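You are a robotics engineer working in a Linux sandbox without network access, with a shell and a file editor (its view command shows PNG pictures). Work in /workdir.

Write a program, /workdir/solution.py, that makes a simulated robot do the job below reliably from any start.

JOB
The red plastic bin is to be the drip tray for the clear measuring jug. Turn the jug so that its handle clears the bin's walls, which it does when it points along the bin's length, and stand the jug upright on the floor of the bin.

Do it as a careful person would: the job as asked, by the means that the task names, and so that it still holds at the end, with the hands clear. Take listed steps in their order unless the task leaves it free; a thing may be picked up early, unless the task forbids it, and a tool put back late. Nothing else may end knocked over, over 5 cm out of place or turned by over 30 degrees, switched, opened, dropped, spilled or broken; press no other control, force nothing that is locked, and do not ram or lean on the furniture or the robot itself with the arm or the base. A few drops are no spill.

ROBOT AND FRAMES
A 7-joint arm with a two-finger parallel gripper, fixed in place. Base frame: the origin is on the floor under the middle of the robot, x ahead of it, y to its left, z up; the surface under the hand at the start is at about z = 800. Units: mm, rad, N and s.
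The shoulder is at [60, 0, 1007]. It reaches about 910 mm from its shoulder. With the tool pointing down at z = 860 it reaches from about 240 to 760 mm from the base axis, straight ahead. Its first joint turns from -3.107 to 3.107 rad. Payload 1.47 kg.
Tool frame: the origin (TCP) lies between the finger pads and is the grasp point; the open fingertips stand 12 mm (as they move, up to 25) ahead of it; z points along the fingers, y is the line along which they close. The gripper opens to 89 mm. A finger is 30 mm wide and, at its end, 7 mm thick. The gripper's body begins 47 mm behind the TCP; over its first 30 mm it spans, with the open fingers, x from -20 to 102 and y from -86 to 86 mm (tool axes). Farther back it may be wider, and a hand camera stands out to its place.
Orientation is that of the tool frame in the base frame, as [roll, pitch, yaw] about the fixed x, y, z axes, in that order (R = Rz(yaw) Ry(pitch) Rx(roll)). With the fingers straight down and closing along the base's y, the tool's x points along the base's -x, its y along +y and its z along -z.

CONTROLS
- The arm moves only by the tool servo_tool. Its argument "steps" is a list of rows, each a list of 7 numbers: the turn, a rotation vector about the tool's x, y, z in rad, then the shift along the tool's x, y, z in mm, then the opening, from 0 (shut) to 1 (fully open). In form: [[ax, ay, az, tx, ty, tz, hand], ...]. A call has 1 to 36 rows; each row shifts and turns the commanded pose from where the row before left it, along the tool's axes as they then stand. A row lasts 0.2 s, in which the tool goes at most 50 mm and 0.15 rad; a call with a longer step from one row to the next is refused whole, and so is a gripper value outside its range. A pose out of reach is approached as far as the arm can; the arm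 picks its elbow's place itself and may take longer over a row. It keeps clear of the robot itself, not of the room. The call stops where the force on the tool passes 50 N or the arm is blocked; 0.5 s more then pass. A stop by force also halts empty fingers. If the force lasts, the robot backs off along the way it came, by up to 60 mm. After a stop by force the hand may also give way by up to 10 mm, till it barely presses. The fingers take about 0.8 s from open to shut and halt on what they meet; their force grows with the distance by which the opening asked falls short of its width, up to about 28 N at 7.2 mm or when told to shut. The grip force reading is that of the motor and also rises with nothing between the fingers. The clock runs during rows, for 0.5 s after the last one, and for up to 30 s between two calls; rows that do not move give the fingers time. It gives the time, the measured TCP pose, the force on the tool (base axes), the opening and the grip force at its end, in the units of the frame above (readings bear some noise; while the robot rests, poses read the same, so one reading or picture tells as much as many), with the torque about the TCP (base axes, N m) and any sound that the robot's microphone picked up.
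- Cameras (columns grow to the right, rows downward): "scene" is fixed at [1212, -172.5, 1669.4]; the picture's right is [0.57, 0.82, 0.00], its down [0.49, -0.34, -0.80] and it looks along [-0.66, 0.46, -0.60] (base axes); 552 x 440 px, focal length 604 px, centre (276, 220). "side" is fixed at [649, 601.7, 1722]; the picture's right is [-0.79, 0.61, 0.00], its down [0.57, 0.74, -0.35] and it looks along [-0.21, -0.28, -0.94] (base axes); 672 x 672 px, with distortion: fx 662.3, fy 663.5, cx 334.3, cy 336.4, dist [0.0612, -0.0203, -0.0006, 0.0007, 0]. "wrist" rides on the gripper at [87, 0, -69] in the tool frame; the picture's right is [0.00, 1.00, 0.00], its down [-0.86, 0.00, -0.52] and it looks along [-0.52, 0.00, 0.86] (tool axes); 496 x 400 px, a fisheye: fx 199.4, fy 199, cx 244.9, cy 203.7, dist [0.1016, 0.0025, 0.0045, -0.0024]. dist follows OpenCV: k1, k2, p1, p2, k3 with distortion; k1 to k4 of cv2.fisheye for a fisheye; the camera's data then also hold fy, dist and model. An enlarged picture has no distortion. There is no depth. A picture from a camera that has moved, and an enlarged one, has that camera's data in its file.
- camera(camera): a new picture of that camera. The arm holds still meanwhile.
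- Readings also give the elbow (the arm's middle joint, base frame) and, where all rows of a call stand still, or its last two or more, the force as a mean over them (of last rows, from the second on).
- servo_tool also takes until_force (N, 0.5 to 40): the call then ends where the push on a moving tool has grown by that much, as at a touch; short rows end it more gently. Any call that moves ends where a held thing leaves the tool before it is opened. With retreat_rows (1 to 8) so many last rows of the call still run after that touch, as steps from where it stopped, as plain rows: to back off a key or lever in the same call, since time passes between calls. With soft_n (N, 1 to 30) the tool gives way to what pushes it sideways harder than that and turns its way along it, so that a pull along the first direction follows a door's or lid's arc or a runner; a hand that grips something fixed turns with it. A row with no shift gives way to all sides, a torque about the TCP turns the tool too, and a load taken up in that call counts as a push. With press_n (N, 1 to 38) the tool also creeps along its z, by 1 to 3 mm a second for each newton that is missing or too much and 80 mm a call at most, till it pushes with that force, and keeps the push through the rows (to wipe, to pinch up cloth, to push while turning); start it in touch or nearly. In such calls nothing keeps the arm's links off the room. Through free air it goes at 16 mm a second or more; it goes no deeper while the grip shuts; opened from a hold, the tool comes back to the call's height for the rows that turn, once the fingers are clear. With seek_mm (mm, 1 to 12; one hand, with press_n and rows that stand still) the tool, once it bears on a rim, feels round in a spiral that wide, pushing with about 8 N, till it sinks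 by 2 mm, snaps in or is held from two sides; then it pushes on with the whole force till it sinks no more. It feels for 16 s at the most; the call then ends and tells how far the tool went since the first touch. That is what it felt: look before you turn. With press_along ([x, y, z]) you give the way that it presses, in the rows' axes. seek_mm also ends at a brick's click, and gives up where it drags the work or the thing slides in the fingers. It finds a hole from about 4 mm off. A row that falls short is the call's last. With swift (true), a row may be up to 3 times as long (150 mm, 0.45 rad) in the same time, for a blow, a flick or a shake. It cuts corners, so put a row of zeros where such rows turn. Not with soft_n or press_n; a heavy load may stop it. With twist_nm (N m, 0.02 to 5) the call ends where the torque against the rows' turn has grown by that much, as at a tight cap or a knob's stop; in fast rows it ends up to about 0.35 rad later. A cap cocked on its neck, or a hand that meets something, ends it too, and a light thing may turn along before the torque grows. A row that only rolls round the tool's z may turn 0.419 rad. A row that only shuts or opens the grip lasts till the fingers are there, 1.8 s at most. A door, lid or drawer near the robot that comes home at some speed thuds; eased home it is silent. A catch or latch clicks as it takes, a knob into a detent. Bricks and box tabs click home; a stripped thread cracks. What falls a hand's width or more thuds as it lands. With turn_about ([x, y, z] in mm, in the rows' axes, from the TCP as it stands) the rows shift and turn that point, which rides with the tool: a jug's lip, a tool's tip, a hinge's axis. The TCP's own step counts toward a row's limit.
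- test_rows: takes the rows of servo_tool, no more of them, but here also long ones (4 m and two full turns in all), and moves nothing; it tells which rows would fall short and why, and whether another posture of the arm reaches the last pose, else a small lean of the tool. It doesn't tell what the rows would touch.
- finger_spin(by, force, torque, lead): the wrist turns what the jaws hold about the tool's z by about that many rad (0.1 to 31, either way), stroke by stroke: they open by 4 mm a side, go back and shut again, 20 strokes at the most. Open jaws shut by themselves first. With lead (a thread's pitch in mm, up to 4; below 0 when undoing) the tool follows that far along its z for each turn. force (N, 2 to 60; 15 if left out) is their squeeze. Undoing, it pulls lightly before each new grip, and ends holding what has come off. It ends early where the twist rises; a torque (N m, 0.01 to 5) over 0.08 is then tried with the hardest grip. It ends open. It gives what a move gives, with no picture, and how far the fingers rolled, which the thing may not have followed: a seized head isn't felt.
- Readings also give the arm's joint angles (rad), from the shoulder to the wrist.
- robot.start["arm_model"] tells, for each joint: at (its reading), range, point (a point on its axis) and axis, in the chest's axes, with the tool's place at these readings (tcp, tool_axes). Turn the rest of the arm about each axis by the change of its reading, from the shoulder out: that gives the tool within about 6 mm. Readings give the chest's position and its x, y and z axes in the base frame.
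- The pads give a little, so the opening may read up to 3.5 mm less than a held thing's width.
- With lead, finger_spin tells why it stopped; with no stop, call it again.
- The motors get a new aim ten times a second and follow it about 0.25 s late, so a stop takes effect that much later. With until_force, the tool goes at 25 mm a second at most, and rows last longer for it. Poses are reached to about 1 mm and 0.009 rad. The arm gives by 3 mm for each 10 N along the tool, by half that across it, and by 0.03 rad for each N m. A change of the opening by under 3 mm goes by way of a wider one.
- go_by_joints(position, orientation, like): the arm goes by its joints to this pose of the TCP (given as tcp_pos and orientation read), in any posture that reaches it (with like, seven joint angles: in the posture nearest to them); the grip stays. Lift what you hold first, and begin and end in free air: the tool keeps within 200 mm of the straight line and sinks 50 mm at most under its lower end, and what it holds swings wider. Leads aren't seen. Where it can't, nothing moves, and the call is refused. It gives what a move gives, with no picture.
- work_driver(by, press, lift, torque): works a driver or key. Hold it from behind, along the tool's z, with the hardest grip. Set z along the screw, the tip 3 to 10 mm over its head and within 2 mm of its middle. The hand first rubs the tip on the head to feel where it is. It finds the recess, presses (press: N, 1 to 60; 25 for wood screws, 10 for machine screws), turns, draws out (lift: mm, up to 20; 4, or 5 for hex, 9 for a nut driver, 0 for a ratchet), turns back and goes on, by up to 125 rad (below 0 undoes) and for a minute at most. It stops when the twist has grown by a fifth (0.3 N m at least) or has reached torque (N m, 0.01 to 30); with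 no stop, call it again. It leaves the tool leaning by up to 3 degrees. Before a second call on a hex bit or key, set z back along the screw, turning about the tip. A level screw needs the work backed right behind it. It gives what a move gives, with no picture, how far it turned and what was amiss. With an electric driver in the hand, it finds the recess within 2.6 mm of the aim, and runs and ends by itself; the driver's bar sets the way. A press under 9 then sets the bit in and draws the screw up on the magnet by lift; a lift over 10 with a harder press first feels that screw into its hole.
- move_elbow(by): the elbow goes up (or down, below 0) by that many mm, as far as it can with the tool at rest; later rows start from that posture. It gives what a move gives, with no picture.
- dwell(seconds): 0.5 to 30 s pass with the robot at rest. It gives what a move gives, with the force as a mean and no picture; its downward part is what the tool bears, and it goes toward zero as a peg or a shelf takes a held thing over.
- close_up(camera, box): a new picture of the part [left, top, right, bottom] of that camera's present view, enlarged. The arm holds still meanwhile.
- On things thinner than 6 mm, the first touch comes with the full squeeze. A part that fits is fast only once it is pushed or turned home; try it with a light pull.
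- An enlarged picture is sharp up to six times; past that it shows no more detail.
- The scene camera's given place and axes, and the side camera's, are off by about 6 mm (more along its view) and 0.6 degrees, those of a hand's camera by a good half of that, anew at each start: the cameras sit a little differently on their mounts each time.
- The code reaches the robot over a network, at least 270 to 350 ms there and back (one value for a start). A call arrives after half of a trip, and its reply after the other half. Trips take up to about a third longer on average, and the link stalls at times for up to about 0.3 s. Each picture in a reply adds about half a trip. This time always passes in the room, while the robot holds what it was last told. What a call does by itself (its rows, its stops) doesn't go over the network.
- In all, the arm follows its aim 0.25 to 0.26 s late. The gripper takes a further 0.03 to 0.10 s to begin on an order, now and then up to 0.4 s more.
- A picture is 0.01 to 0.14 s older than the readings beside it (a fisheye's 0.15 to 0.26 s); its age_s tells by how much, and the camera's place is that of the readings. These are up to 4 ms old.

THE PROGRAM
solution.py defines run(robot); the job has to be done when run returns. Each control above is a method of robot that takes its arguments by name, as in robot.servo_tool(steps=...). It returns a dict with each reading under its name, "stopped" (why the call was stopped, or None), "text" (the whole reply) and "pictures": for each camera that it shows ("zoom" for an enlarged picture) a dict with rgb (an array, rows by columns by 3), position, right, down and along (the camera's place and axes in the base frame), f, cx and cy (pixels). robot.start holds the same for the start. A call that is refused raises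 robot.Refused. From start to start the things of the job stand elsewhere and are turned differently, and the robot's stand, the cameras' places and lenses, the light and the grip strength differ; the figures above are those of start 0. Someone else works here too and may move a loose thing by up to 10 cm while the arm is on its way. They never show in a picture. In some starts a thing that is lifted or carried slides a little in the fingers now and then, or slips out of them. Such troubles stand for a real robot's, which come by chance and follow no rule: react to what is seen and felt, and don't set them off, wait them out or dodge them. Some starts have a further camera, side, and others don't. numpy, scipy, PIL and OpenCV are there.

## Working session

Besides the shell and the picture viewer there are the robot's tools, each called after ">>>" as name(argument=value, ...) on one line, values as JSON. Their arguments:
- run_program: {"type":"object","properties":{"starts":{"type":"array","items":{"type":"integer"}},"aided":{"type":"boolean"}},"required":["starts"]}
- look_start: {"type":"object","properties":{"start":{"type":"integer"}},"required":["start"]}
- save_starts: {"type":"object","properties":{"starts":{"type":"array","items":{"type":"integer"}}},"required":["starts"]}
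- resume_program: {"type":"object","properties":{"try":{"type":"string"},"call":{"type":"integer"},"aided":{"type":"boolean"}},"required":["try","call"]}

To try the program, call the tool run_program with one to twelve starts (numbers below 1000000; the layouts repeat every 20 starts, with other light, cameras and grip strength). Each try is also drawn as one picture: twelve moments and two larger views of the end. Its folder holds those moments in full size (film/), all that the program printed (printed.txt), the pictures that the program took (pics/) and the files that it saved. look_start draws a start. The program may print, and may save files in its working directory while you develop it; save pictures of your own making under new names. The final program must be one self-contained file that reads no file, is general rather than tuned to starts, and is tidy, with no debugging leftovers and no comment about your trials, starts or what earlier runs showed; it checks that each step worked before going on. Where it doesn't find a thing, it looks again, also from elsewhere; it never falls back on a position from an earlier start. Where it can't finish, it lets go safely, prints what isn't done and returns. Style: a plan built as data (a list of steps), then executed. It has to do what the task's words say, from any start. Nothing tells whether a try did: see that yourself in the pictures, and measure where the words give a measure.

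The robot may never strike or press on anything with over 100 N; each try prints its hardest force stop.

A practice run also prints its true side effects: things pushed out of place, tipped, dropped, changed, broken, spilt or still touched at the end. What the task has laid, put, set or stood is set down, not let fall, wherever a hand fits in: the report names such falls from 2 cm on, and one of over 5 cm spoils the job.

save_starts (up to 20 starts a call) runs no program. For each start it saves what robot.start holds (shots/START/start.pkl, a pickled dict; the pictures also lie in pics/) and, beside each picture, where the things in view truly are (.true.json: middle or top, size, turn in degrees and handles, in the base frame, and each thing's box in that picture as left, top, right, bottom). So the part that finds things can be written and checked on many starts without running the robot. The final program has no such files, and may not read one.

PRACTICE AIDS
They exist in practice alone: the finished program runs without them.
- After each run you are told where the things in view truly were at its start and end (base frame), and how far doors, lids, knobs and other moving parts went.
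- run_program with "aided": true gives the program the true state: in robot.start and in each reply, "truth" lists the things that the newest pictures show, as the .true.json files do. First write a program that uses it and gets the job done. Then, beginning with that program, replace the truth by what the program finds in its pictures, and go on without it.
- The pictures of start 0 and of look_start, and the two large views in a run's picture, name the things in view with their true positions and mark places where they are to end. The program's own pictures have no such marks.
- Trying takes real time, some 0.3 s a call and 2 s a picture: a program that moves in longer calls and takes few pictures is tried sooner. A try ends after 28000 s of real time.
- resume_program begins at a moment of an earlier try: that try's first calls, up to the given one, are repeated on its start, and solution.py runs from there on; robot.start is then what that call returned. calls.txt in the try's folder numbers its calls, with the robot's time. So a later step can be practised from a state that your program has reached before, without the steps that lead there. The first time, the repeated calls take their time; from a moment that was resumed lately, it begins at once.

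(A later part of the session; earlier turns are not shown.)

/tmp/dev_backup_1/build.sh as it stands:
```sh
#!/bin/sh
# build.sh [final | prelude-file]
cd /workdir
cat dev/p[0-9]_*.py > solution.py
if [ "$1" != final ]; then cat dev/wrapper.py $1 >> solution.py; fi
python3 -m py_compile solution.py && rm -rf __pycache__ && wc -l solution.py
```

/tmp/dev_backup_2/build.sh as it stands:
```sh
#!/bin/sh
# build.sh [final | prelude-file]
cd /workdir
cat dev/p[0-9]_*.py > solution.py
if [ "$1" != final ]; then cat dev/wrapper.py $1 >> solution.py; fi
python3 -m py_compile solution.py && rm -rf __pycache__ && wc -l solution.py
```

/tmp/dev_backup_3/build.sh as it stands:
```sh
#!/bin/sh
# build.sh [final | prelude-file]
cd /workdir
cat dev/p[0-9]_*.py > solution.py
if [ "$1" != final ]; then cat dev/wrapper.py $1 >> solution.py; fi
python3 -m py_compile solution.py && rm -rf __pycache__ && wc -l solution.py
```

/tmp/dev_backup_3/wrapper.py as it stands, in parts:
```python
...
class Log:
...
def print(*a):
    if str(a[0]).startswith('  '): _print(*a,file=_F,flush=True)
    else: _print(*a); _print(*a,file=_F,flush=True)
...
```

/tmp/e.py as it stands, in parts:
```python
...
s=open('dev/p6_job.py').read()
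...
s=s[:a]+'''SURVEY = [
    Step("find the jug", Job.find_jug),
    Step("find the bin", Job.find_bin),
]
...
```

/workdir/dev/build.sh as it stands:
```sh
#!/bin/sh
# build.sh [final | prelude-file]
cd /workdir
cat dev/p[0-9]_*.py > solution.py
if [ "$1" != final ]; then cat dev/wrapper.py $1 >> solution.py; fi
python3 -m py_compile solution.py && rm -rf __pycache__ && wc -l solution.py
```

>>> run_program(starts=[0,2,6,7,13,122,123,124,125,126,127,128], aided=true)

```text
start 0: the program ran to its end; ended at 84 s after 37 calls; force stops 0; side effects: none; picture: runs/021_start0/film.png
truly, at the start (base frame, mm): measuring jug middle [600.0, 232.0, 872.0], turned -157.0 degrees; reject bin top [464.0, 593.0, 803.0], turned 80.0 degrees
truly, at the end (base frame, mm): measuring jug middle [467.0, 590.0, 876.0], turned 170.0 degrees; reject bin top [464.0, 593.0, 803.0], turned 80.0 degrees; reject bin middle [464.0, 593.0, 845.0], turned 80.0 degrees
truly, parts that move: red clear button slides from 0 (shut) to 4 (open) mm: -0 at the start, -0 to -0 on the way, -0 at the end; green test button slides from 0 (shut) to 4 (open) mm: -0 at the start, -0 to -0 on the way, -0 at the end; bench scale tare button slides from 0 (shut) to 2 (open) mm: -0 at the start, -0 to -0 on the way, -0 at the end; tester mode dial turns from -35 (shut) to 35 (open) degrees: -35 at the start, -35 to -35 on the way, -35 at the end; tester power dial turns from -35 (shut) to 35 (open) degrees: -35 at the start, -35 to -35 on the way, -35 at the end; tester guard lid turns from 0 (shut) to 92 (open) degrees: -0 at the start, -0 to -0 on the way, -0 at the end; coil former turns from 0 (shut) to 360 (open) degrees: 0 at the start, 0 to 0 on the way, 0 at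 the end
Moving the jug into the bin.
Could not bring the hand to the jug: the jug is not seen where it was.
Moving the jug into the bin.
Done: the jug stands in the bin, its handle along the bin's length.

start 2: the program ran to its end; ended at 70 s after 29 calls; force stops 0; side effects: none; picture: runs/021_start2/film.png
truly, at the start (base frame, mm): measuring jug middle [486.0, 11.0, 872.0], turned -157.0 degrees; reject bin top [508.0, 347.0, 803.0], turned -7.0 degrees; reject bin middle [508.0, 347.0, 845.0], turned -7.0 degrees; bench scale tare button middle [664.0, -20.0, 819.0], slid to -0.0 (shut 0.0, open 2.0)
truly, at the end (base frame, mm): measuring jug middle [509.0, 349.0, 876.0], turned -99.0 degrees; reject bin top [508.0, 347.0, 803.0], turned -7.0 degrees; reject bin middle [508.0, 347.0, 845.0], turned -7.0 degrees; green test button middle [768.0, 327.0, 855.0], slid to -0.0 (shut 0.0, open 4.0); red clear button middle [768.0, 247.0, 855.0], slid to -0.0 (shut 0.0, open 4.0); tester guard lid middle [802.0, 455.0, 898.0], turned to -0.0 degrees (shut 0.0, open 92.0); tester power dial middle [838.0, 327.0, 859.0], turned to -35.0 degrees (shut -35.0, open 35.0); tester mode dial middle [838.0, 247.0, 859.0], turned to -35.0 degrees (shut -35.0, open 35.0)
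truly, parts that move: bench scale tare button slides from 0 (shut) to 2 (open) mm: -0 at the start, -0 to -0 on the way, -0 at the end; coil former turns from 0 (shut) to 360 (open) degrees: 0 at the start, 0 to 0 on the way, 0 at the end; counter reset button slides from 0 (shut) to 4 (open) mm: -0 at the start, -0 to -0 on the way, -0 at the end; red clear button slides from 0 (shut) to 4 (open) mm: -0 at the start, -0 to -0 on the way, -0 at the end; winder crank turns from 0 (shut) to 360 (open) degrees: 0 at the start, 0 to 0 on the way, 0 at the end; tester mode dial turns from -35 (shut) to 35 (open) degrees: -35 at the start, -35 to -35 on the way, -35 at the end; green test button slides from 0 (shut) to 4 (open) mm: -0 at the start, -0 to -0 on the way, -0 at the end; tester power dial turns from -35 (shut) to 35 (open) degrees: -35 at the start, -35 to -35 on the way, -35 at the end
Moving the jug into the bin.
Done: the jug stands in the bin, its handle along the bin's length.

start 6: the program ran to its end; ended at 110 s after 47 calls; force stops 0; side effects: none; picture: runs/021_start6/film.png
truly, at the start (base frame, mm): measuring jug middle [537.0, -147.0, 872.0], turned 49.0 degrees; reject bin top [624.0, 261.0, 803.0], turned -132.0 degrees; reject bin middle [624.0, 261.0, 845.0], turned -132.0 degrees
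truly, at the end (base frame, mm): measuring jug middle [621.0, 264.0, 876.0], turned -41.0 degrees; reject bin top [624.0, 261.0, 803.0], turned -132.0 degrees; reject bin middle [624.0, 261.0, 845.0], turned -132.0 degrees; green test button middle [818.0, 227.0, 855.0], slid to -0.0 (shut 0.0, open 4.0); red clear button middle [818.0, 147.0, 855.0], slid to -0.0 (shut 0.0, open 4.0); tester guard lid middle [852.0, 355.0, 898.0], turned to -0.0 degrees (shut 0.0, open 92.0); tester power dial middle [888.0, 227.0, 859.0], turned to -35.0 degrees (shut -35.0, open 35.0); tester mode dial middle [888.0, 147.0, 859.0], turned to -35.0 degrees (shut -35.0, open 35.0)
truly, parts that move: bench scale tare button slides from 0 (shut) to 2 (open) mm: -0 at the start, -0 to -0 on the way, -0 at the end; coil former turns from 0 (shut) to 360 (open) degrees: 0 at the start, 0 to 0 on the way, 0 at the end; counter reset button slides from 0 (shut) to 4 (open) mm: -0 at the start, -0 to -0 on the way, -0 at the end; red clear button slides from 0 (shut) to 4 (open) mm: -0 at the start, -0 to -0 on the way, -0 at the end; winder crank turns from 0 (shut) to 360 (open) degrees: 0 at the start, 0 to 0 on the way, 0 at the end; green test button slides from 0 (shut) to 4 (open) mm: -0 at the start, -0 to -0 on the way, -0 at the end; tester mode dial turns from -35 (shut) to 35 (open) degrees: -35 at the start, -35 to -35 on the way, -35 at the end; tester power dial turns from -35 (shut) to 35 (open) degrees: -35 at the start, -35 to -35 on the way, -35 at the end
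Moving the jug into the bin.
Could not carry the jug up to the bin: the jug has slipped out.
Moving the jug into the bin.
Done: the jug stands in the bin, its handle along the bin's length.

start 7: the program ran to its end; ended at 70 s after 29 calls; force stops 0; side effects: none; picture: runs/021_start7/film.png
truly, at the start (base frame, mm): measuring jug middle [404.0, 88.0, 872.0], turned -105.0 degrees; reject bin top [426.0, 344.0, 803.0], turned -16.0 degrees; reject bin middle [426.0, 344.0, 845.0], turned -16.0 degrees; bench scale tare button middle [614.0, -70.0, 819.0], slid to -0.0 (shut 0.0, open 2.0); red clear button middle [718.0, 197.0, 855.0], slid to -0.0 (shut 0.0, open 4.0); bench scale middle [700.0, -15.0, 809.0], turned -90.0 degrees; green test button middle [718.0, 277.0, 855.0], slid to -0.0 (shut 0.0, open 4.0); tester mode dial middle [788.0, 197.0, 859.0], turned to -35.0 degrees (shut -35.0, open 35.0); tester power dial middle [788.0, 277.0, 859.0], turned to -35.0 degrees (shut -35.0, open 35.0)
truly, at the end (base frame, mm): measuring jug middle [428.0, 350.0, 876.0], turned -108.0 degrees; reject bin top [426.0, 344.0, 803.0], turned -16.0 degrees; reject bin middle [426.0, 344.0, 845.0], turned -16.0 degrees; green test button middle [718.0, 277.0, 855.0], slid to -0.0 (shut 0.0, open 4.0); red clear button middle [718.0, 197.0, 855.0], slid to -0.0 (shut 0.0, open 4.0); tester guard lid middle [752.0, 405.0, 898.0], turned to -0.0 degrees (shut 0.0, open 92.0)
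truly, parts that move: bench scale tare button slides from 0 (shut) to 2 (open) mm: -0 at the start, -0 to -0 on the way, -0 at the end; red clear button slides from 0 (shut) to 4 (open) mm: -0 at the start, -0 to -0 on the way, -0 at the end; green test button slides from 0 (shut) to 4 (open) mm: -0 at the start, -0 to -0 on the way, -0 at the end; tester mode dial turns from -35 (shut) to 35 (open) degrees: -35 at the start, -35 to -35 on the way, -35 at the end; tester power dial turns from -35 (shut) to 35 (open) degrees: -35 at the start, -35 to -35 on the way, -35 at the end; coil former turns from 0 (shut) to 360 (open) degrees: 0 at the start, 0 to 0 on the way, 0 at the end; tester guard lid turns from 0 (shut) to 92 (open) degrees: -0 at the start, -0 to -0 on the way, -0 at the end
Moving the jug into the bin.
Done: the jug stands in the bin, its handle along the bin's length.

start 13: the program ran to its end; ended at 73 s after 29 calls; force stops 0; side effects: none; picture: runs/021_start13/film.png
truly, at the start (base frame, mm): measuring jug middle [502.0, -55.0, 872.0], turned 97.0 degrees; reject bin top [467.0, 542.0, 803.0], turned -47.0 degrees; reject bin middle [467.0, 542.0, 845.0], turned -47.0 degrees
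truly, at the end (base frame, mm): measuring jug middle [464.0, 547.0, 876.0], turned -137.0 degrees; reject bin top [467.0, 542.0, 803.0], turned -47.0 degrees; reject bin middle [467.0, 542.0, 845.0], turned -47.0 degrees; tester guard lid middle [802.0, 405.0, 898.0], turned to -0.0 degrees (shut 0.0, open 92.0)
truly, parts that move: bench scale tare button slides from 0 (shut) to 2 (open) mm: -0 at the start, -0 to -0 on the way, -0 at the end; coil former turns from 0 (shut) to 360 (open) degrees: 0 at the start, 0 to 0 on the way, 0 at the end; red clear button slides from 0 (shut) to 4 (open) mm: -0 at the start, -0 to -0 on the way, -0 at the end; tester mode dial turns from -35 (shut) to 35 (open) degrees: -35 at the start, -35 to -35 on the way, -35 at the end; green test button slides from 0 (shut) to 4 (open) mm: -0 at the start, -0 to -0 on the way, -0 at the end; tester power dial turns from -35 (shut) to 35 (open) degrees: -35 at the start, -35 to -35 on the way, -35 at the end; tester guard lid turns from 0 (shut) to 92 (open) degrees: -0 at the start, -0 to -0 on the way, -0 at the end
Moving the jug into the bin.
Done: the jug stands in the bin, its handle along the bin's length.

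start 122: the program ran to its end; ended at 69 s after 29 calls; force stops 0; side effects: none; picture: runs/021_start122/film.png
truly, at the start (base frame, mm): measuring jug middle [486.0, 11.0, 872.0], turned -157.0 degrees; reject bin top [508.0, 347.0, 803.0], turned -7.0 degrees; bench scale tare button middle [664.0, -20.0, 819.0], slid to -0.0 (shut 0.0, open 2.0); reject bin middle [508.0, 347.0, 845.0], turned -7.0 degrees
truly, at the end (base frame, mm): measuring jug middle [509.0, 350.0, 876.0], turned -96.0 degrees; reject bin top [508.0, 347.0, 803.0], turned -7.0 degrees; reject bin middle [508.0, 347.0, 845.0], turned -7.0 degrees; green test button middle [768.0, 327.0, 855.0], slid to -0.0 (shut 0.0, open 4.0); red clear button middle [768.0, 247.0, 855.0], slid to -0.0 (shut 0.0, open 4.0); tester guard lid middle [802.0, 455.0, 898.0], turned to -0.0 degrees (shut 0.0, open 92.0); tester power dial middle [838.0, 327.0, 859.0], turned to -35.0 degrees (shut -35.0, open 35.0); tester mode dial middle [838.0, 247.0, 859.0], turned to -35.0 degrees (shut -35.0, open 35.0)
truly, parts that move: bench scale tare button slides from 0 (shut) to 2 (open) mm: -0 at the start, -0 to -0 on the way, -0 at the end; coil former turns from 0 (shut) to 360 (open) degrees: 0 at the start, 0 to 0 on the way, 0 at the end; counter reset button slides from 0 (shut) to 4 (open) mm: -0 at the start, -0 to -0 on the way, -0 at the end; red clear button slides from 0 (shut) to 4 (open) mm: -0 at the start, -0 to -0 on the way, -0 at the end; winder crank turns from 0 (shut) to 360 (open) degrees: 0 at the start, 0 to 0 on the way, 0 at the end; tester mode dial turns from -35 (shut) to 35 (open) degrees: -35 at the start, -35 to -35 on the way, -35 at the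 end; green test button slides from 0 (shut) to 4 (open) mm: -0 at the start, -0 to -0 on the way, -0 at the end; tester power dial turns from -35 (shut) to 35 (open) degrees: -35 at the start, -35 to -35 on the way, -35 at the end
Moving the jug into the bin.
Done: the jug stands in the bin, its handle along the bin's length.

start 123: the program ran to its end; ended at 71 s after 29 calls; force stops 0; side effects: none; picture: runs/021_start123/film.png
truly, at the start (base frame, mm): measuring jug middle [418.0, -16.0, 872.0], turned -141.0 degrees; reject bin top [402.0, 316.0, 803.0], turned 90.0 degrees; bench scale tare button middle [614.0, -20.0, 819.0], slid to -0.0 (shut 0.0, open 2.0); coil former middle [700.0, -235.0, 930.0], turned to 0.0 degrees (shut 0.0, open 360.0); bench scale middle [700.0, 35.0, 809.0], turned -90.0 degrees; counter reset button middle [700.0, -320.0, 980.0], slid to -0.0 (shut 0.0, open 4.0); reject bin middle [402.0, 316.0, 845.0], turned 90.0 degrees
truly, at the end (base frame, mm): measuring jug middle [404.0, 312.0, 876.0], turned -179.0 degrees; reject bin top [402.0, 316.0, 803.0], turned 90.0 degrees; reject bin middle [402.0, 316.0, 845.0], turned 90.0 degrees; red clear button middle [718.0, 247.0, 855.0], slid to -0.0 (shut 0.0, open 4.0); green test button middle [718.0, 327.0, 855.0], slid to -0.0 (shut 0.0, open 4.0)
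truly, parts that move: bench scale tare button slides from 0 (shut) to 2 (open) mm: -0 at the start, -0 to -0 on the way, -0 at the end; coil former turns from 0 (shut) to 360 (open) degrees: 0 at the start, 0 to 0 on the way, 0 at the end; counter reset button slides from 0 (shut) to 4 (open) mm: -0 at the start, -0 to -0 on the way, -0 at the end; red clear button slides from 0 (shut) to 4 (open) mm: -0 at the start, -0 to -0 on the way, -0 at the end; winder crank turns from 0 (shut) to 360 (open) degrees: 0 at the start, 0 to 0 on the way, 0 at the end; tester mode dial turns from -35 (shut) to 35 (open) degrees: -35 at the start, -35 to -35 on the way, -35 at the end; green test button slides from 0 (shut) to 4 (open) mm: -0 at the start, -0 to -0 on the way, -0 at the end; tester power dial turns from -35 (shut) to 35 (open) degrees: -35 at the start, -35 to -35 on the way, -35 at the end
Moving the jug into the bin.
Done: the jug stands in the bin, its handle along the bin's length.

start 124: the program ran to its end; ended at 76 s after 29 calls; force stops 0; side effects: none; picture: runs/021_start124/film.png
truly, at the start (base frame, mm): measuring jug middle [453.0, 102.0, 872.0], turned -59.0 degrees; reject bin top [508.0, 545.0, 803.0], turned -153.0 degrees; reject bin middle [508.0, 545.0, 845.0], turned -153.0 degrees
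truly, at the end (base frame, mm): measuring jug middle [512.0, 542.0, 876.0], turned 117.0 degrees; reject bin top [508.0, 545.0, 803.0], turned -153.0 degrees; reject bin middle [508.0, 545.0, 845.0], turned -153.0 degrees; green test button middle [768.0, 327.0, 855.0], slid to -0.0 (shut 0.0, open 4.0); tester guard lid middle [802.0, 455.0, 898.0], turned to -0.0 degrees (shut 0.0, open 92.0); red clear button middle [768.0, 247.0, 855.0], slid to -0.0 (shut 0.0, open 4.0)
truly, parts that move: bench scale tare button slides from 0 (shut) to 2 (open) mm: -0 at the start, -0 to -0 on the way, -0 at the end; red clear button slides from 0 (shut) to 4 (open) mm: -0 at the start, -0 to -0 on the way, -0 at the end; green test button slides from 0 (shut) to 4 (open) mm: -0 at the start, -0 to -0 on the way, -0 at the end; tester mode dial turns from -35 (shut) to 35 (open) degrees: -35 at the start, -35 to -35 on the way, -35 at the end; tester power dial turns from -35 (shut) to 35 (open) degrees: -35 at the start, -35 to -35 on the way, -35 at the end; tester guard lid turns from 0 (shut) to 92 (open) degrees: -0 at the start, -0 to -0 on the way, -0 at the end
Moving the jug into the bin.
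Done: the jug stands in the bin, its handle along the bin's length.

start 125: the program ran to its end; ended at 73 s after 29 calls; force stops 0; side effects: none; picture: runs/021_start125/film.png
truly, at the start (base frame, mm): measuring jug middle [455.0, -98.0, 872.0], turned 148.0 degrees; reject bin top [580.0, 312.0, 803.0], turned 154.0 degrees; reject bin middle [580.0, 312.0, 845.0], turned 154.0 degrees; bench scale tare button middle [664.0, -20.0, 819.0], slid to -0.0 (shut 0.0, open 2.0); red clear button middle [768.0, 247.0, 855.0], slid to -0.0 (shut 0.0, open 4.0); bench scale middle [750.0, 35.0, 809.0], turned -90.0 degrees; green test button middle [768.0, 327.0, 855.0], slid to -0.0 (shut 0.0, open 4.0)
truly, at the end (base frame, mm): measuring jug middle [582.0, 316.0, 876.0], turned -114.0 degrees; reject bin top [580.0, 312.0, 803.0], turned 154.0 degrees; reject bin middle [580.0, 312.0, 845.0], turned 154.0 degrees; green test button middle [768.0, 327.0, 855.0], slid to -0.0 (shut 0.0, open 4.0); red clear button middle [768.0, 247.0, 855.0], slid to -0.0 (shut 0.0, open 4.0); tester guard lid middle [802.0, 455.0, 898.0], turned to -0.0 degrees (shut 0.0, open 92.0); tester power dial middle [838.0, 327.0, 859.0], turned to -35.0 degrees (shut -35.0, open 35.0); tester mode dial middle [838.0, 247.0, 859.0], turned to -35.0 degrees (shut -35.0, open 35.0); bench scale tare button middle [664.0, -20.0, 819.0], slid to -0.0 (shut 0.0, open 2.0); bench scale middle [750.0, 35.0, 809.0], turned -90.0 degrees
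truly, parts that move: bench scale tare button slides from 0 (shut) to 2 (open) mm: -0 at the start, -0 to -0 on the way, -0 at the end; red clear button slides from 0 (shut) to 4 (open) mm: -0 at the start, -0 to -0 on the way, -0 at the end; green test button slides from 0 (shut) to 4 (open) mm: -0 at the start, -0 to -0 on the way, -0 at the end; coil former turns from 0 (shut) to 360 (open) degrees: 0 at the start, 0 to 0 on the way, 0 at the end; counter reset button slides from 0 (shut) to 4 (open) mm: -0 at the start, -0 to -0 on the way, -0 at the end; tester mode dial turns from -35 (shut) to 35 (open) degrees: -35 at the start, -35 to -35 on the way, -35 at the end; tester power dial turns from -35 (shut) to 35 (open) degrees: -35 at the start, -35 to -35 on the way, -35 at the end; tester guard lid turns from 0 (shut) to 92 (open) degrees: -0 at the start, -0 to -0 on the way, -0 at the end
Moving the jug into the bin.
Done: the jug stands in the bin, its handle along the bin's length.

start 126: the program ran to its end; ended at 71 s after 29 calls; force stops 0; side effects: none; picture: runs/021_start126/film.png
truly, at the start (base frame, mm): measuring jug middle [537.0, -147.0, 872.0], turned 49.0 degrees; reject bin top [624.0, 261.0, 803.0], turned -132.0 degrees; bench scale tare button middle [714.0, -120.0, 819.0], slid to -0.0 (shut 0.0, open 2.0); coil former middle [800.0, -335.0, 930.0], turned to 0.0 degrees (shut 0.0, open 360.0)
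truly, at the end (base frame, mm): measuring jug middle [621.0, 263.0, 876.0], turned -42.0 degrees; reject bin top [624.0, 261.0, 803.0], turned -132.0 degrees; reject bin middle [624.0, 261.0, 845.0], turned -132.0 degrees; green test button middle [818.0, 227.0, 855.0], slid to -0.0 (shut 0.0, open 4.0); red clear button middle [818.0, 147.0, 855.0], slid to -0.0 (shut 0.0, open 4.0); tester guard lid middle [852.0, 355.0, 898.0], turned to -0.0 degrees (shut 0.0, open 92.0); tester power dial middle [888.0, 227.0, 859.0], turned to -35.0 degrees (shut -35.0, open 35.0); tester mode dial middle [888.0, 147.0, 859.0], turned to -35.0 degrees (shut -35.0, open 35.0)
truly, parts that move: bench scale tare button slides from 0 (shut) to 2 (open) mm: -0 at the start, -0 to -0 on the way, -0 at the end; coil former turns from 0 (shut) to 360 (open) degrees: 0 at the start, 0 to 0 on the way, 0 at the end; red clear button slides from 0 (shut) to 4 (open) mm: -0 at the start, -0 to -0 on the way, -0 at the end; winder crank turns from 0 (shut) to 360 (open) degrees: 0 at the start, 0 to 0 on the way, 0 at the end; green test button slides from 0 (shut) to 4 (open) mm: -0 at the start, -0 to -0 on the way, -0 at the end; tester mode dial turns from -35 (shut) to 35 (open) degrees: -35 at the start, -35 to -35 on the way, -35 at the end; tester power dial turns from -35 (shut) to 35 (open) degrees: -35 at the start, -35 to -35 on the way, -35 at the end; tester guard lid turns from 0 (shut) to 92 (open) degrees: -0 at the start, -0 to -0 on the way, -0 at the end
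Moving the jug into the bin.
Done: the jug stands in the bin, its handle along the bin's length.

start 127: the program ran to its end; ended at 68 s after 29 calls; force stops 0; side effects: none; picture: runs/021_start127/film.png
truly, at the start (base frame, mm): measuring jug middle [404.0, 88.0, 872.0], turned -105.0 degrees; reject bin top [426.0, 344.0, 803.0], turned -16.0 degrees; reject bin middle [426.0, 344.0, 845.0], turned -16.0 degrees
truly, at the end (base frame, mm): measuring jug middle [428.0, 347.0, 876.0], turned -105.0 degrees; reject bin top [426.0, 344.0, 803.0], turned -15.0 degrees; reject bin middle [426.0, 344.0, 845.0], turned -15.0 degrees; green test button middle [718.0, 277.0, 855.0], slid to -0.0 (shut 0.0, open 4.0); red clear button middle [718.0, 197.0, 855.0], slid to -0.0 (shut 0.0, open 4.0); tester guard lid middle [752.0, 405.0, 898.0], turned to -0.0 degrees (shut 0.0, open 92.0)
truly, parts that move: bench scale tare button slides from 0 (shut) to 2 (open) mm: -0 at the start, -0 to -0 on the way, -0 at the end; red clear button slides from 0 (shut) to 4 (open) mm: -0 at the start, -0 to -0 on the way, -0 at the end; tester mode dial turns from -35 (shut) to 35 (open) degrees: -35 at the start, -35 to -35 on the way, -35 at the end; coil former turns from 0 (shut) to 360 (open) degrees: 0 at the start, 0 to 0 on the way, 0 at the end; green test button slides from 0 (shut) to 4 (open) mm: -0 at the start, -0 to -0 on the way, -0 at the end; tester power dial turns from -35 (shut) to 35 (open) degrees: -35 at the start, -35 to -35 on the way, -35 at the end; tester guard lid turns from 0 (shut) to 92 (open) degrees: -0 at the start, -0 to -0 on the way, -0 at the end
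Moving the jug into the bin.
Done: the jug stands in the bin, its handle along the bin's length.

start 128: the program ran to its end; ended at 70 s after 29 calls; force stops 0; side effects: none; picture: runs/021_start128/film.png
truly, at the start (base frame, mm): measuring jug middle [481.0, 128.0, 872.0], turned 161.0 degrees; reject bin top [610.0, 362.0, 803.0], turned 167.0 degrees; reject bin middle [610.0, 362.0, 845.0], turned 167.0 degrees; green test button middle [768.0, 277.0, 855.0], slid to -0.0 (shut 0.0, open 4.0); tester guard lid middle [802.0, 405.0, 898.0], turned to -0.0 degrees (shut 0.0, open 92.0); red clear button middle [768.0, 197.0, 855.0], slid to -0.0 (shut 0.0, open 4.0)
truly, at the end (base frame, mm): measuring jug middle [607.0, 367.0, 876.0], turned -99.0 degrees; reject bin top [610.0, 362.0, 803.0], turned 167.0 degrees; reject bin middle [610.0, 362.0, 845.0], turned 167.0 degrees; green test button middle [768.0, 277.0, 855.0], slid to -0.0 (shut 0.0, open 4.0); tester guard lid middle [802.0, 405.0, 898.0], turned to -0.0 degrees (shut 0.0, open 92.0); red clear button middle [768.0, 197.0, 855.0], slid to -0.0 (shut 0.0, open 4.0); tester power dial middle [838.0, 277.0, 859.0], turned to -35.0 degrees (shut -35.0, open 35.0); tester mode dial middle [838.0, 197.0, 859.0], turned to -35.0 degrees (shut -35.0, open 35.0)
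truly, parts that move: green test button slides from 0 (shut) to 4 (open) mm: -0 at the start, -0 to -0 on the way, -0 at the end; tester guard lid turns from 0 (shut) to 92 (open) degrees: -0 at the start, -0 to -0 on the way, -0 at the end; red clear button slides from 0 (shut) to 4 (open) mm: -0 at the start, -0 to -0 on the way, -0 at the end; bench scale tare button slides from 0 (shut) to 2 (open) mm: -0 at the start, -0 to -0 on the way, -0 at the end; tester mode dial turns from -35 (shut) to 35 (open) degrees: -35 at the start, -35 to -35 on the way, -35 at the end; tester power dial turns from -35 (shut) to 35 (open) degrees: -35 at the start, -35 to -35 on the way, -35 at the end
Moving the jug into the bin.
Done: the jug stands in the bin, its handle along the bin's length.
```

```bash
cd /workdir && cat > dev/drop.py <<'E'
_get=Log.__getattr__; _done=[]
def _ga(s,n):
    f=_get(s,n)
    if n!='servo_tool' or _done: return f
    def g(**k):
        rng=np.random.default_rng(int(s.r.start['pictures']['wrist']['rgb'].sum()))
        which=rng.uniform()<0.3
        if s.tag==('carry_to_rim' if which else 'carry'):
            _done.append(1); rows=[list(r) for r in k['steps']]
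            i=max(len(rows)-int(rng.integers(2,5)),0) if which else int(rng.uniform(0,0.6)*len(rows))
            rows=(rows+[[0]*7]*4)[:i+4]
            for r in rows[i:]: r[6]=0.13
            print('  DROP',s.tag,i,len(k['steps']))
            f(steps=rows); return f(steps=[[0]*7]*2)
        return f(**k)
    return g
Log.__getattr__=_ga
E
dev/build.sh dev/drop.py
```

```text
1169 solution.py
```

>>> run_program(starts=[130,131,132,133,134,135,137,139], aided=true)

```text
start 130: the program ran to its end; ended at 138 s after 56 calls; force stops 0; side effects: none; picture: runs/022_start130/film.png
truly, at the start (base frame, mm): measuring jug middle [508.0, 94.0, 872.0], turned 171.0 degrees; reject bin top [433.0, 311.0, 803.0], turned -17.0 degrees; reject bin middle [433.0, 311.0, 845.0], turned -17.0 degrees
truly, at the end (base frame, mm): measuring jug middle [437.0, 314.0, 876.0], turned -107.0 degrees; reject bin top [433.0, 311.0, 803.0], turned -17.0 degrees; reject bin middle [433.0, 311.0, 845.0], turned -17.0 degrees; green test button middle [768.0, 227.0, 855.0], slid to -0.0 (shut 0.0, open 4.0)
truly, parts that move: bench scale tare button slides from 0 (shut) to 2 (open) mm: -0 at the start, -0 to -0 on the way, -0 at the end; red clear button slides from 0 (shut) to 4 (open) mm: -0 at the start, -0 to -0 on the way, -0 at the end; green test button slides from 0 (shut) to 4 (open) mm: -0 at the start, -0 to -0 on the way, -0 at the end; tester mode dial turns from -35 (shut) to 35 (open) degrees: -35 at the start, -35 to -35 on the way, -35 at the end; tester power dial turns from -35 (shut) to 35 (open) degrees: -35 at the start, -35 to -35 on the way, -35 at the end; tester guard lid turns from 0 (shut) to 92 (open) degrees: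 -0 at the start, -0 to -0 on the way, -0 at the end
Moving the jug into the bin.
Could not carry and turn the jug: the arm fell short.
Moving the jug into the bin.
Done: the jug stands in the bin, its handle along the bin's length.

start 131: the program ran to its end; ended at 81 s after 32 calls; force stops 0; side effects: none; picture: runs/022_start131/film.png
truly, at the start (base frame, mm): measuring jug middle [426.0, 148.0, 872.0], turned -179.0 degrees; reject bin top [446.0, 542.0, 803.0], turned -116.0 degrees; reject bin middle [446.0, 542.0, 845.0], turned -116.0 degrees; red clear button middle [718.0, 247.0, 855.0], slid to -0.0 (shut 0.0, open 4.0); green test button middle [718.0, 327.0, 855.0], slid to -0.0 (shut 0.0, open 4.0)
truly, at the end (base frame, mm): measuring jug middle [450.0, 540.0, 876.0], turned 154.0 degrees; reject bin top [446.0, 542.0, 803.0], turned -116.0 degrees; reject bin middle [446.0, 542.0, 845.0], turned -116.0 degrees; tester guard lid middle [752.0, 455.0, 898.0], turned to -0.0 degrees (shut 0.0, open 92.0); green test button middle [718.0, 327.0, 855.0], slid to -0.0 (shut 0.0, open 4.0); red clear button middle [718.0, 247.0, 855.0], slid to -0.0 (shut 0.0, open 4.0)
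truly, parts that move: red clear button slides from 0 (shut) to 4 (open) mm: -0 at the start, -0 to -0 on the way, -0 at the end; green test button slides from 0 (shut) to 4 (open) mm: -0 at the start, -0 to -0 on the way, -0 at the end; bench scale tare button slides from 0 (shut) to 2 (open) mm: -0 at the start, -0 to -0 on the way, -0 at the end; tester mode dial turns from -35 (shut) to 35 (open) degrees: -35 at the start, -35 to -35 on the way, -35 at the end; coil former turns from 0 (shut) to 360 (open) degrees: 0 at the start, 0 to 0 on the way, 0 at the end; tester power dial turns from -35 (shut) to 35 (open) degrees: -35 at the start, -35 to -35 on the way, -35 at the end; tester guard lid turns from 0 (shut) to 92 (open) degrees: -0 at the start, -0 to -0 on the way, -0 at the end
Moving the jug into the bin.
Done: the jug stands in the bin, its handle along the bin's length.

start 132: the program ran to its end; ended at 140 s after 56 calls; force stops 0; side effects: none; picture: runs/022_start132/film.png
truly, at the start (base frame, mm): measuring jug middle [532.0, -66.0, 872.0], turned 120.0 degrees; reject bin top [491.0, 262.0, 803.0], turned 136.0 degrees; reject bin middle [491.0, 262.0, 845.0], turned 136.0 degrees; red clear button middle [768.0, 197.0, 855.0], slid to -0.0 (shut 0.0, open 4.0); green test button middle [768.0, 277.0, 855.0], slid to -0.0 (shut 0.0, open 4.0); tester guard lid middle [802.0, 405.0, 898.0], turned to -0.0 degrees (shut 0.0, open 92.0); tester mode dial middle [838.0, 197.0, 859.0], turned to -35.0 degrees (shut -35.0, open 35.0); bench scale tare button middle [664.0, -70.0, 819.0], slid to -0.0 (shut 0.0, open 2.0); tester power dial middle [838.0, 277.0, 859.0], turned to -35.0 degrees (shut -35.0, open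 35.0); bench scale middle [750.0, -15.0, 809.0], turned -90.0 degrees
truly, at the end (base frame, mm): measuring jug middle [496.0, 262.0, 876.0], turned -134.0 degrees; reject bin top [491.0, 262.0, 803.0], turned 136.0 degrees; reject bin middle [491.0, 262.0, 845.0], turned 136.0 degrees; green test button middle [768.0, 277.0, 855.0], slid to -0.0 (shut 0.0, open 4.0); red clear button middle [768.0, 197.0, 855.0], slid to -0.0 (shut 0.0, open 4.0); tester guard lid middle [802.0, 405.0, 898.0], turned to -0.0 degrees (shut 0.0, open 92.0); tester power dial middle [838.0, 277.0, 859.0], turned to -35.0 degrees (shut -35.0, open 35.0); tester mode dial middle [838.0, 197.0, 859.0], turned to -35.0 degrees (shut -35.0, open 35.0)
truly, parts that move: red clear button slides from 0 (shut) to 4 (open) mm: -0 at the start, -0 to -0 on the way, -0 at the end; green test button slides from 0 (shut) to 4 (open) mm: -0 at the start, -0 to -0 on the way, -0 at the end; tester guard lid turns from 0 (shut) to 92 (open) degrees: -0 at the start, -0 to -0 on the way, -0 at the end; tester mode dial turns from -35 (shut) to 35 (open) degrees: -35 at the start, -35 to -35 on the way, -35 at the end; bench scale tare button slides from 0 (shut) to 2 (open) mm: -0 at the start, -0 to -0 on the way, -0 at the end; tester power dial turns from -35 (shut) to 35 (open) degrees: -35 at the start, -35 to -35 on the way, -35 at the end; coil former turns from 0 (shut) to 360 (open) degrees: 0 at the start, 0 to 0 on the way, 0 at the end; counter reset button slides from 0 (shut) to 4 (open) mm: -0 at the start, -0 to -0 on the way, -0 at the end
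Moving the jug into the bin.
Could not carry and turn the jug: the arm fell short.
Moving the jug into the bin.
Done: the jug stands in the bin, its handle along the bin's length.

start 133: the program ran to its end; ended at 147 s after 51 calls; force stops 0; side effects: none; picture: runs/022_start133/film.png
truly, at the start (base frame, mm): measuring jug middle [502.0, -55.0, 872.0], turned 97.0 degrees; reject bin top [467.0, 542.0, 803.0], turned -47.0 degrees; reject bin middle [467.0, 542.0, 845.0], turned -47.0 degrees
truly, at the end (base frame, mm): measuring jug middle [463.0, 562.0, 876.0], turned -145.0 degrees; reject bin top [458.0, 562.0, 803.0], turned -55.0 degrees; reject bin middle [458.0, 562.0, 845.0], turned -55.0 degrees
truly, parts that move: bench scale tare button slides from 0 (shut) to 2 (open) mm: -0 at the start, -0 to -0 on the way, -0 at the end; coil former turns from 0 (shut) to 360 (open) degrees: 0 at the start, 0 to 0 on the way, 0 at the end; counter reset button slides from 0 (shut) to 4 (open) mm: -0 at the start, -0 to -0 on the way, -0 at the end; red clear button slides from 0 (shut) to 4 (open) mm: -0 at the start, -0 to -0 on the way, -0 at the end; tester mode dial turns from -35 (shut) to 35 (open) degrees: -35 at the start, -35 to -35 on the way, -35 at the end; green test button slides from 0 (shut) to 4 (open) mm: -0 at the start, -0 to -0 on the way, -0 at the end; tester power dial turns from -35 (shut) to 35 (open) degrees: -35 at the start, -35 to -35 on the way, -35 at the end; tester guard lid turns from 0 (shut) to 92 (open) degrees: -0 at the start, -0 to -0 on the way, -0 at the end
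Moving the jug into the bin.
Could not carry the jug up to the bin: the jug has slipped out.
Moving the jug into the bin.
Done: the jug stands in the bin, its handle along the bin's length.

start 134: the program ran to its end; ended at 113 s after 49 calls; force stops 0; side effects: none; picture: runs/022_start134/film.png
truly, at the start (base frame, mm): measuring jug middle [404.0, -52.0, 872.0], turned 103.0 degrees; reject bin top [488.0, 215.0, 803.0], turned -3.0 degrees; coil former middle [750.0, -285.0, 930.0], turned to 0.0 degrees (shut 0.0, open 360.0); bench scale tare button middle [664.0, -70.0, 819.0], slid to -0.0 (shut 0.0, open 2.0); counter reset button middle [750.0, -370.0, 980.0], slid to -0.0 (shut 0.0, open 4.0)
truly, at the end (base frame, mm): measuring jug middle [491.0, 217.0, 876.0], turned 84.0 degrees; reject bin top [488.0, 217.0, 803.0], turned -2.0 degrees; reject bin middle [488.0, 217.0, 845.0], turned -2.0 degrees; red clear button middle [768.0, 197.0, 855.0], slid to -0.0 (shut 0.0, open 4.0); green test button middle [768.0, 277.0, 855.0], slid to -0.0 (shut 0.0, open 4.0); bench scale tare button middle [664.0, -70.0, 819.0], slid to -0.0 (shut 0.0, open 2.0)
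truly, parts that move: coil former turns from 0 (shut) to 360 (open) degrees: 0 at the start, 0 to 0 on the way, 0 at the end; bench scale tare button slides from 0 (shut) to 2 (open) mm: -0 at the start, -0 to -0 on the way, -0 at the end; counter reset button slides from 0 (shut) to 4 (open) mm: -0 at the start, -0 to -0 on the way, -0 at the end; red clear button slides from 0 (shut) to 4 (open) mm: -0 at the start, -0 to -0 on the way, -0 at the end; green test button slides from 0 (shut) to 4 (open) mm: -0 at the start, -0 to -0 on the way, -0 at the end; tester mode dial turns from -35 (shut) to 35 (open) degrees: -35 at the start, -35 to -35 on the way, -35 at the end; tester power dial turns from -35 (shut) to 35 (open) degrees: -35 at the start, -35 to -35 on the way, -35 at the end; tester guard lid turns from 0 (shut) to 92 (open) degrees: -0 at the start, -0 to -0 on the way, -0 at the end
Moving the jug into the bin.
Could not carry and turn the jug: the jug has slipped out.
Moving the jug into the bin.
Done: the jug stands in the bin, its handle along the bin's length.

start 135: the program ran to its end; ended at 220 s after 73 calls; force stops 0; side effects: none; picture: runs/022_start135/film.png
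truly, at the start (base frame, mm): measuring jug middle [583.0, -74.0, 872.0], turned -96.0 degrees; reject bin top [528.0, 436.0, 803.0], turned 136.0 degrees; bench scale tare button middle [714.0, -70.0, 819.0], slid to -0.0 (shut 0.0, open 2.0)
truly, at the end (base frame, mm): measuring jug middle [525.0, 433.0, 876.0], turned 48.0 degrees; reject bin top [528.0, 436.0, 803.0], turned 136.0 degrees; reject bin middle [528.0, 436.0, 845.0], turned 136.0 degrees; green test button middle [818.0, 277.0, 855.0], slid to -0.0 (shut 0.0, open 4.0); tester guard lid middle [852.0, 405.0, 898.0], turned to -0.0 degrees (shut 0.0, open 92.0); red clear button middle [818.0, 197.0, 855.0], slid to -0.0 (shut 0.0, open 4.0)
truly, parts that move: bench scale tare button slides from 0 (shut) to 2 (open) mm: -0 at the start, -0 to -0 on the way, -0 at the end; red clear button slides from 0 (shut) to 4 (open) mm: -0 at the start, -0 to -0 on the way, -0 at the end; coil former turns from 0 (shut) to 360 (open) degrees: 0 at the start, 0 to 0 on the way, 0 at the end; tester mode dial turns from -35 (shut) to 35 (open) degrees: -35 at the start, -35 to -35 on the way, -35 at the end; green test button slides from 0 (shut) to 4 (open) mm: -0 at the start, -0 to -0 on the way, -0 at the end; tester power dial turns from -35 (shut) to 35 (open) degrees: -35 at the start, -35 to -35 on the way, -35 at the end; tester guard lid turns from 0 (shut) to 92 (open) degrees: -0 at the start, -0 to -0 on the way, -0 at the end
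Moving the jug into the bin.
Could not carry and turn the jug: the jug has slipped out.
Moving the jug up onto its foot.
Moving the jug into the bin.
Done: the jug stands in the bin, its handle along the bin's length.

start 137: the program ran to its end; ended at 128 s after 57 calls; force stops 0; side effects: none; picture: runs/022_start137/film.png
truly, at the start (base frame, mm): measuring jug middle [491.0, -215.0, 872.0], turned 122.0 degrees; reject bin top [607.0, 164.0, 803.0], turned 156.0 degrees; reject bin middle [607.0, 164.0, 845.0], turned 156.0 degrees; green test button middle [768.0, 227.0, 855.0], slid to -0.0 (shut 0.0, open 4.0); red clear button middle [768.0, 147.0, 855.0], slid to -0.0 (shut 0.0, open 4.0); tester guard lid middle [802.0, 355.0, 898.0], turned to -0.0 degrees (shut 0.0, open 92.0); tester power dial middle [838.0, 227.0, 859.0], turned to -35.0 degrees (shut -35.0, open 35.0)
truly, at the end (base frame, mm): measuring jug middle [592.0, 163.0, 876.0], turned 66.0 degrees; reject bin top [600.0, 167.0, 803.0], turned 155.0 degrees; reject bin middle [600.0, 167.0, 845.0], turned 155.0 degrees; red clear button middle [768.0, 147.0, 855.0], slid to -0.0 (shut 0.0, open 4.0); green test button middle [768.0, 227.0, 855.0], slid to -0.0 (shut 0.0, open 4.0); bench scale tare button middle [664.0, -120.0, 819.0], slid to -0.0 (shut 0.0, open 2.0); tester mode dial middle [838.0, 147.0, 859.0], turned to -35.0 degrees (shut -35.0, open 35.0); tester power dial middle [838.0, 227.0, 859.0], turned to -35.0 degrees (shut -35.0, open 35.0); bench scale middle [750.0, -65.0, 809.0], turned -90.0 degrees; tester guard lid middle [802.0, 355.0, 898.0], turned to -0.0 degrees (shut 0.0, open 92.0)
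truly, parts that move: green test button slides from 0 (shut) to 4 (open) mm: -0 at the start, -0 to -0 on the way, -0 at the end; red clear button slides from 0 (shut) to 4 (open) mm: -0 at the start, -0 to -0 on the way, -0 at the end; tester guard lid turns from 0 (shut) to 92 (open) degrees: -0 at the start, -0 to -0 on the way, -0 at the end; tester power dial turns from -35 (shut) to 35 (open) degrees: -35 at the start, -35 to -35 on the way, -35 at the end; bench scale tare button slides from 0 (shut) to 2 (open) mm: -0 at the start, -0 to -0 on the way, -0 at the end; coil former turns from 0 (shut) to 360 (open) degrees: 0 at the start, 0 to 0 on the way, 0 at the end; counter reset button slides from 0 (shut) to 4 (open) mm: -0 at the start, -0 to -0 on the way, -0 at the end; feed spool turns from 0 (shut) to 360 (open) degrees: 0 at the start, 0 to 0 on the way, 0 at the end
Moving the jug into the bin.
Could not bring the hand to the jug: the jug is not seen where it was.
Moving the jug into the bin.
Could not carry and turn the jug: the jug has slipped out.
Moving the jug into the bin.
Done: the jug stands in the bin, its handle along the bin's length.

start 139: the program ran to its end; ended at 216 s after 73 calls; force stops 0; side effects: none; picture: runs/022_start139/film.png
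truly, at the start (base frame, mm): measuring jug middle [450.0, -66.0, 872.0], turned 33.0 degrees; reject bin top [440.0, 549.0, 803.0], turned -80.0 degrees; reject bin middle [440.0, 549.0, 845.0], turned -80.0 degrees
truly, at the end (base frame, mm): measuring jug middle [433.0, 555.0, 876.0], turned 9.0 degrees; reject bin top [438.0, 557.0, 803.0], turned -82.0 degrees; reject bin middle [438.0, 557.0, 845.0], turned -82.0 degrees; tester guard lid middle [752.0, 455.0, 898.0], turned to -0.0 degrees (shut 0.0, open 92.0); green test button middle [718.0, 327.0, 855.0], slid to -0.0 (shut 0.0, open 4.0)
truly, parts that move: bench scale tare button slides from 0 (shut) to 2 (open) mm: -0 at the start, -0 to -0 on the way, -0 at the end; coil former turns from 0 (shut) to 360 (open) degrees: 0 at the start, 0 to 0 on the way, 0 at the end; winder crank turns from 0 (shut) to 360 (open) degrees: 0 at the start, 0 to 0 on the way, 0 at the end; green test button slides from 0 (shut) to 4 (open) mm: -0 at the start, -0 to -0 on the way, -0 at the end; red clear button slides from 0 (shut) to 4 (open) mm: -0 at the start, -0 to -0 on the way, -0 at the end; tester guard lid turns from 0 (shut) to 92 (open) degrees: -0 at the start, -0 to -0 on the way, -0 at the end; tester power dial turns from -35 (shut) to 35 (open) degrees: -35 at the start, -35 to -35 on the way, -35 at the end; tester mode dial turns from -35 (shut) to 35 (open) degrees: -35 at the start, -35 to -35 on the way, -35 at the end
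Moving the jug into the bin.
Could not carry and turn the jug: the jug has slipped out.
Moving the jug up onto its foot.
Moving the jug into the bin.
Done: the jug stands in the bin, its handle along the bin's length.
```

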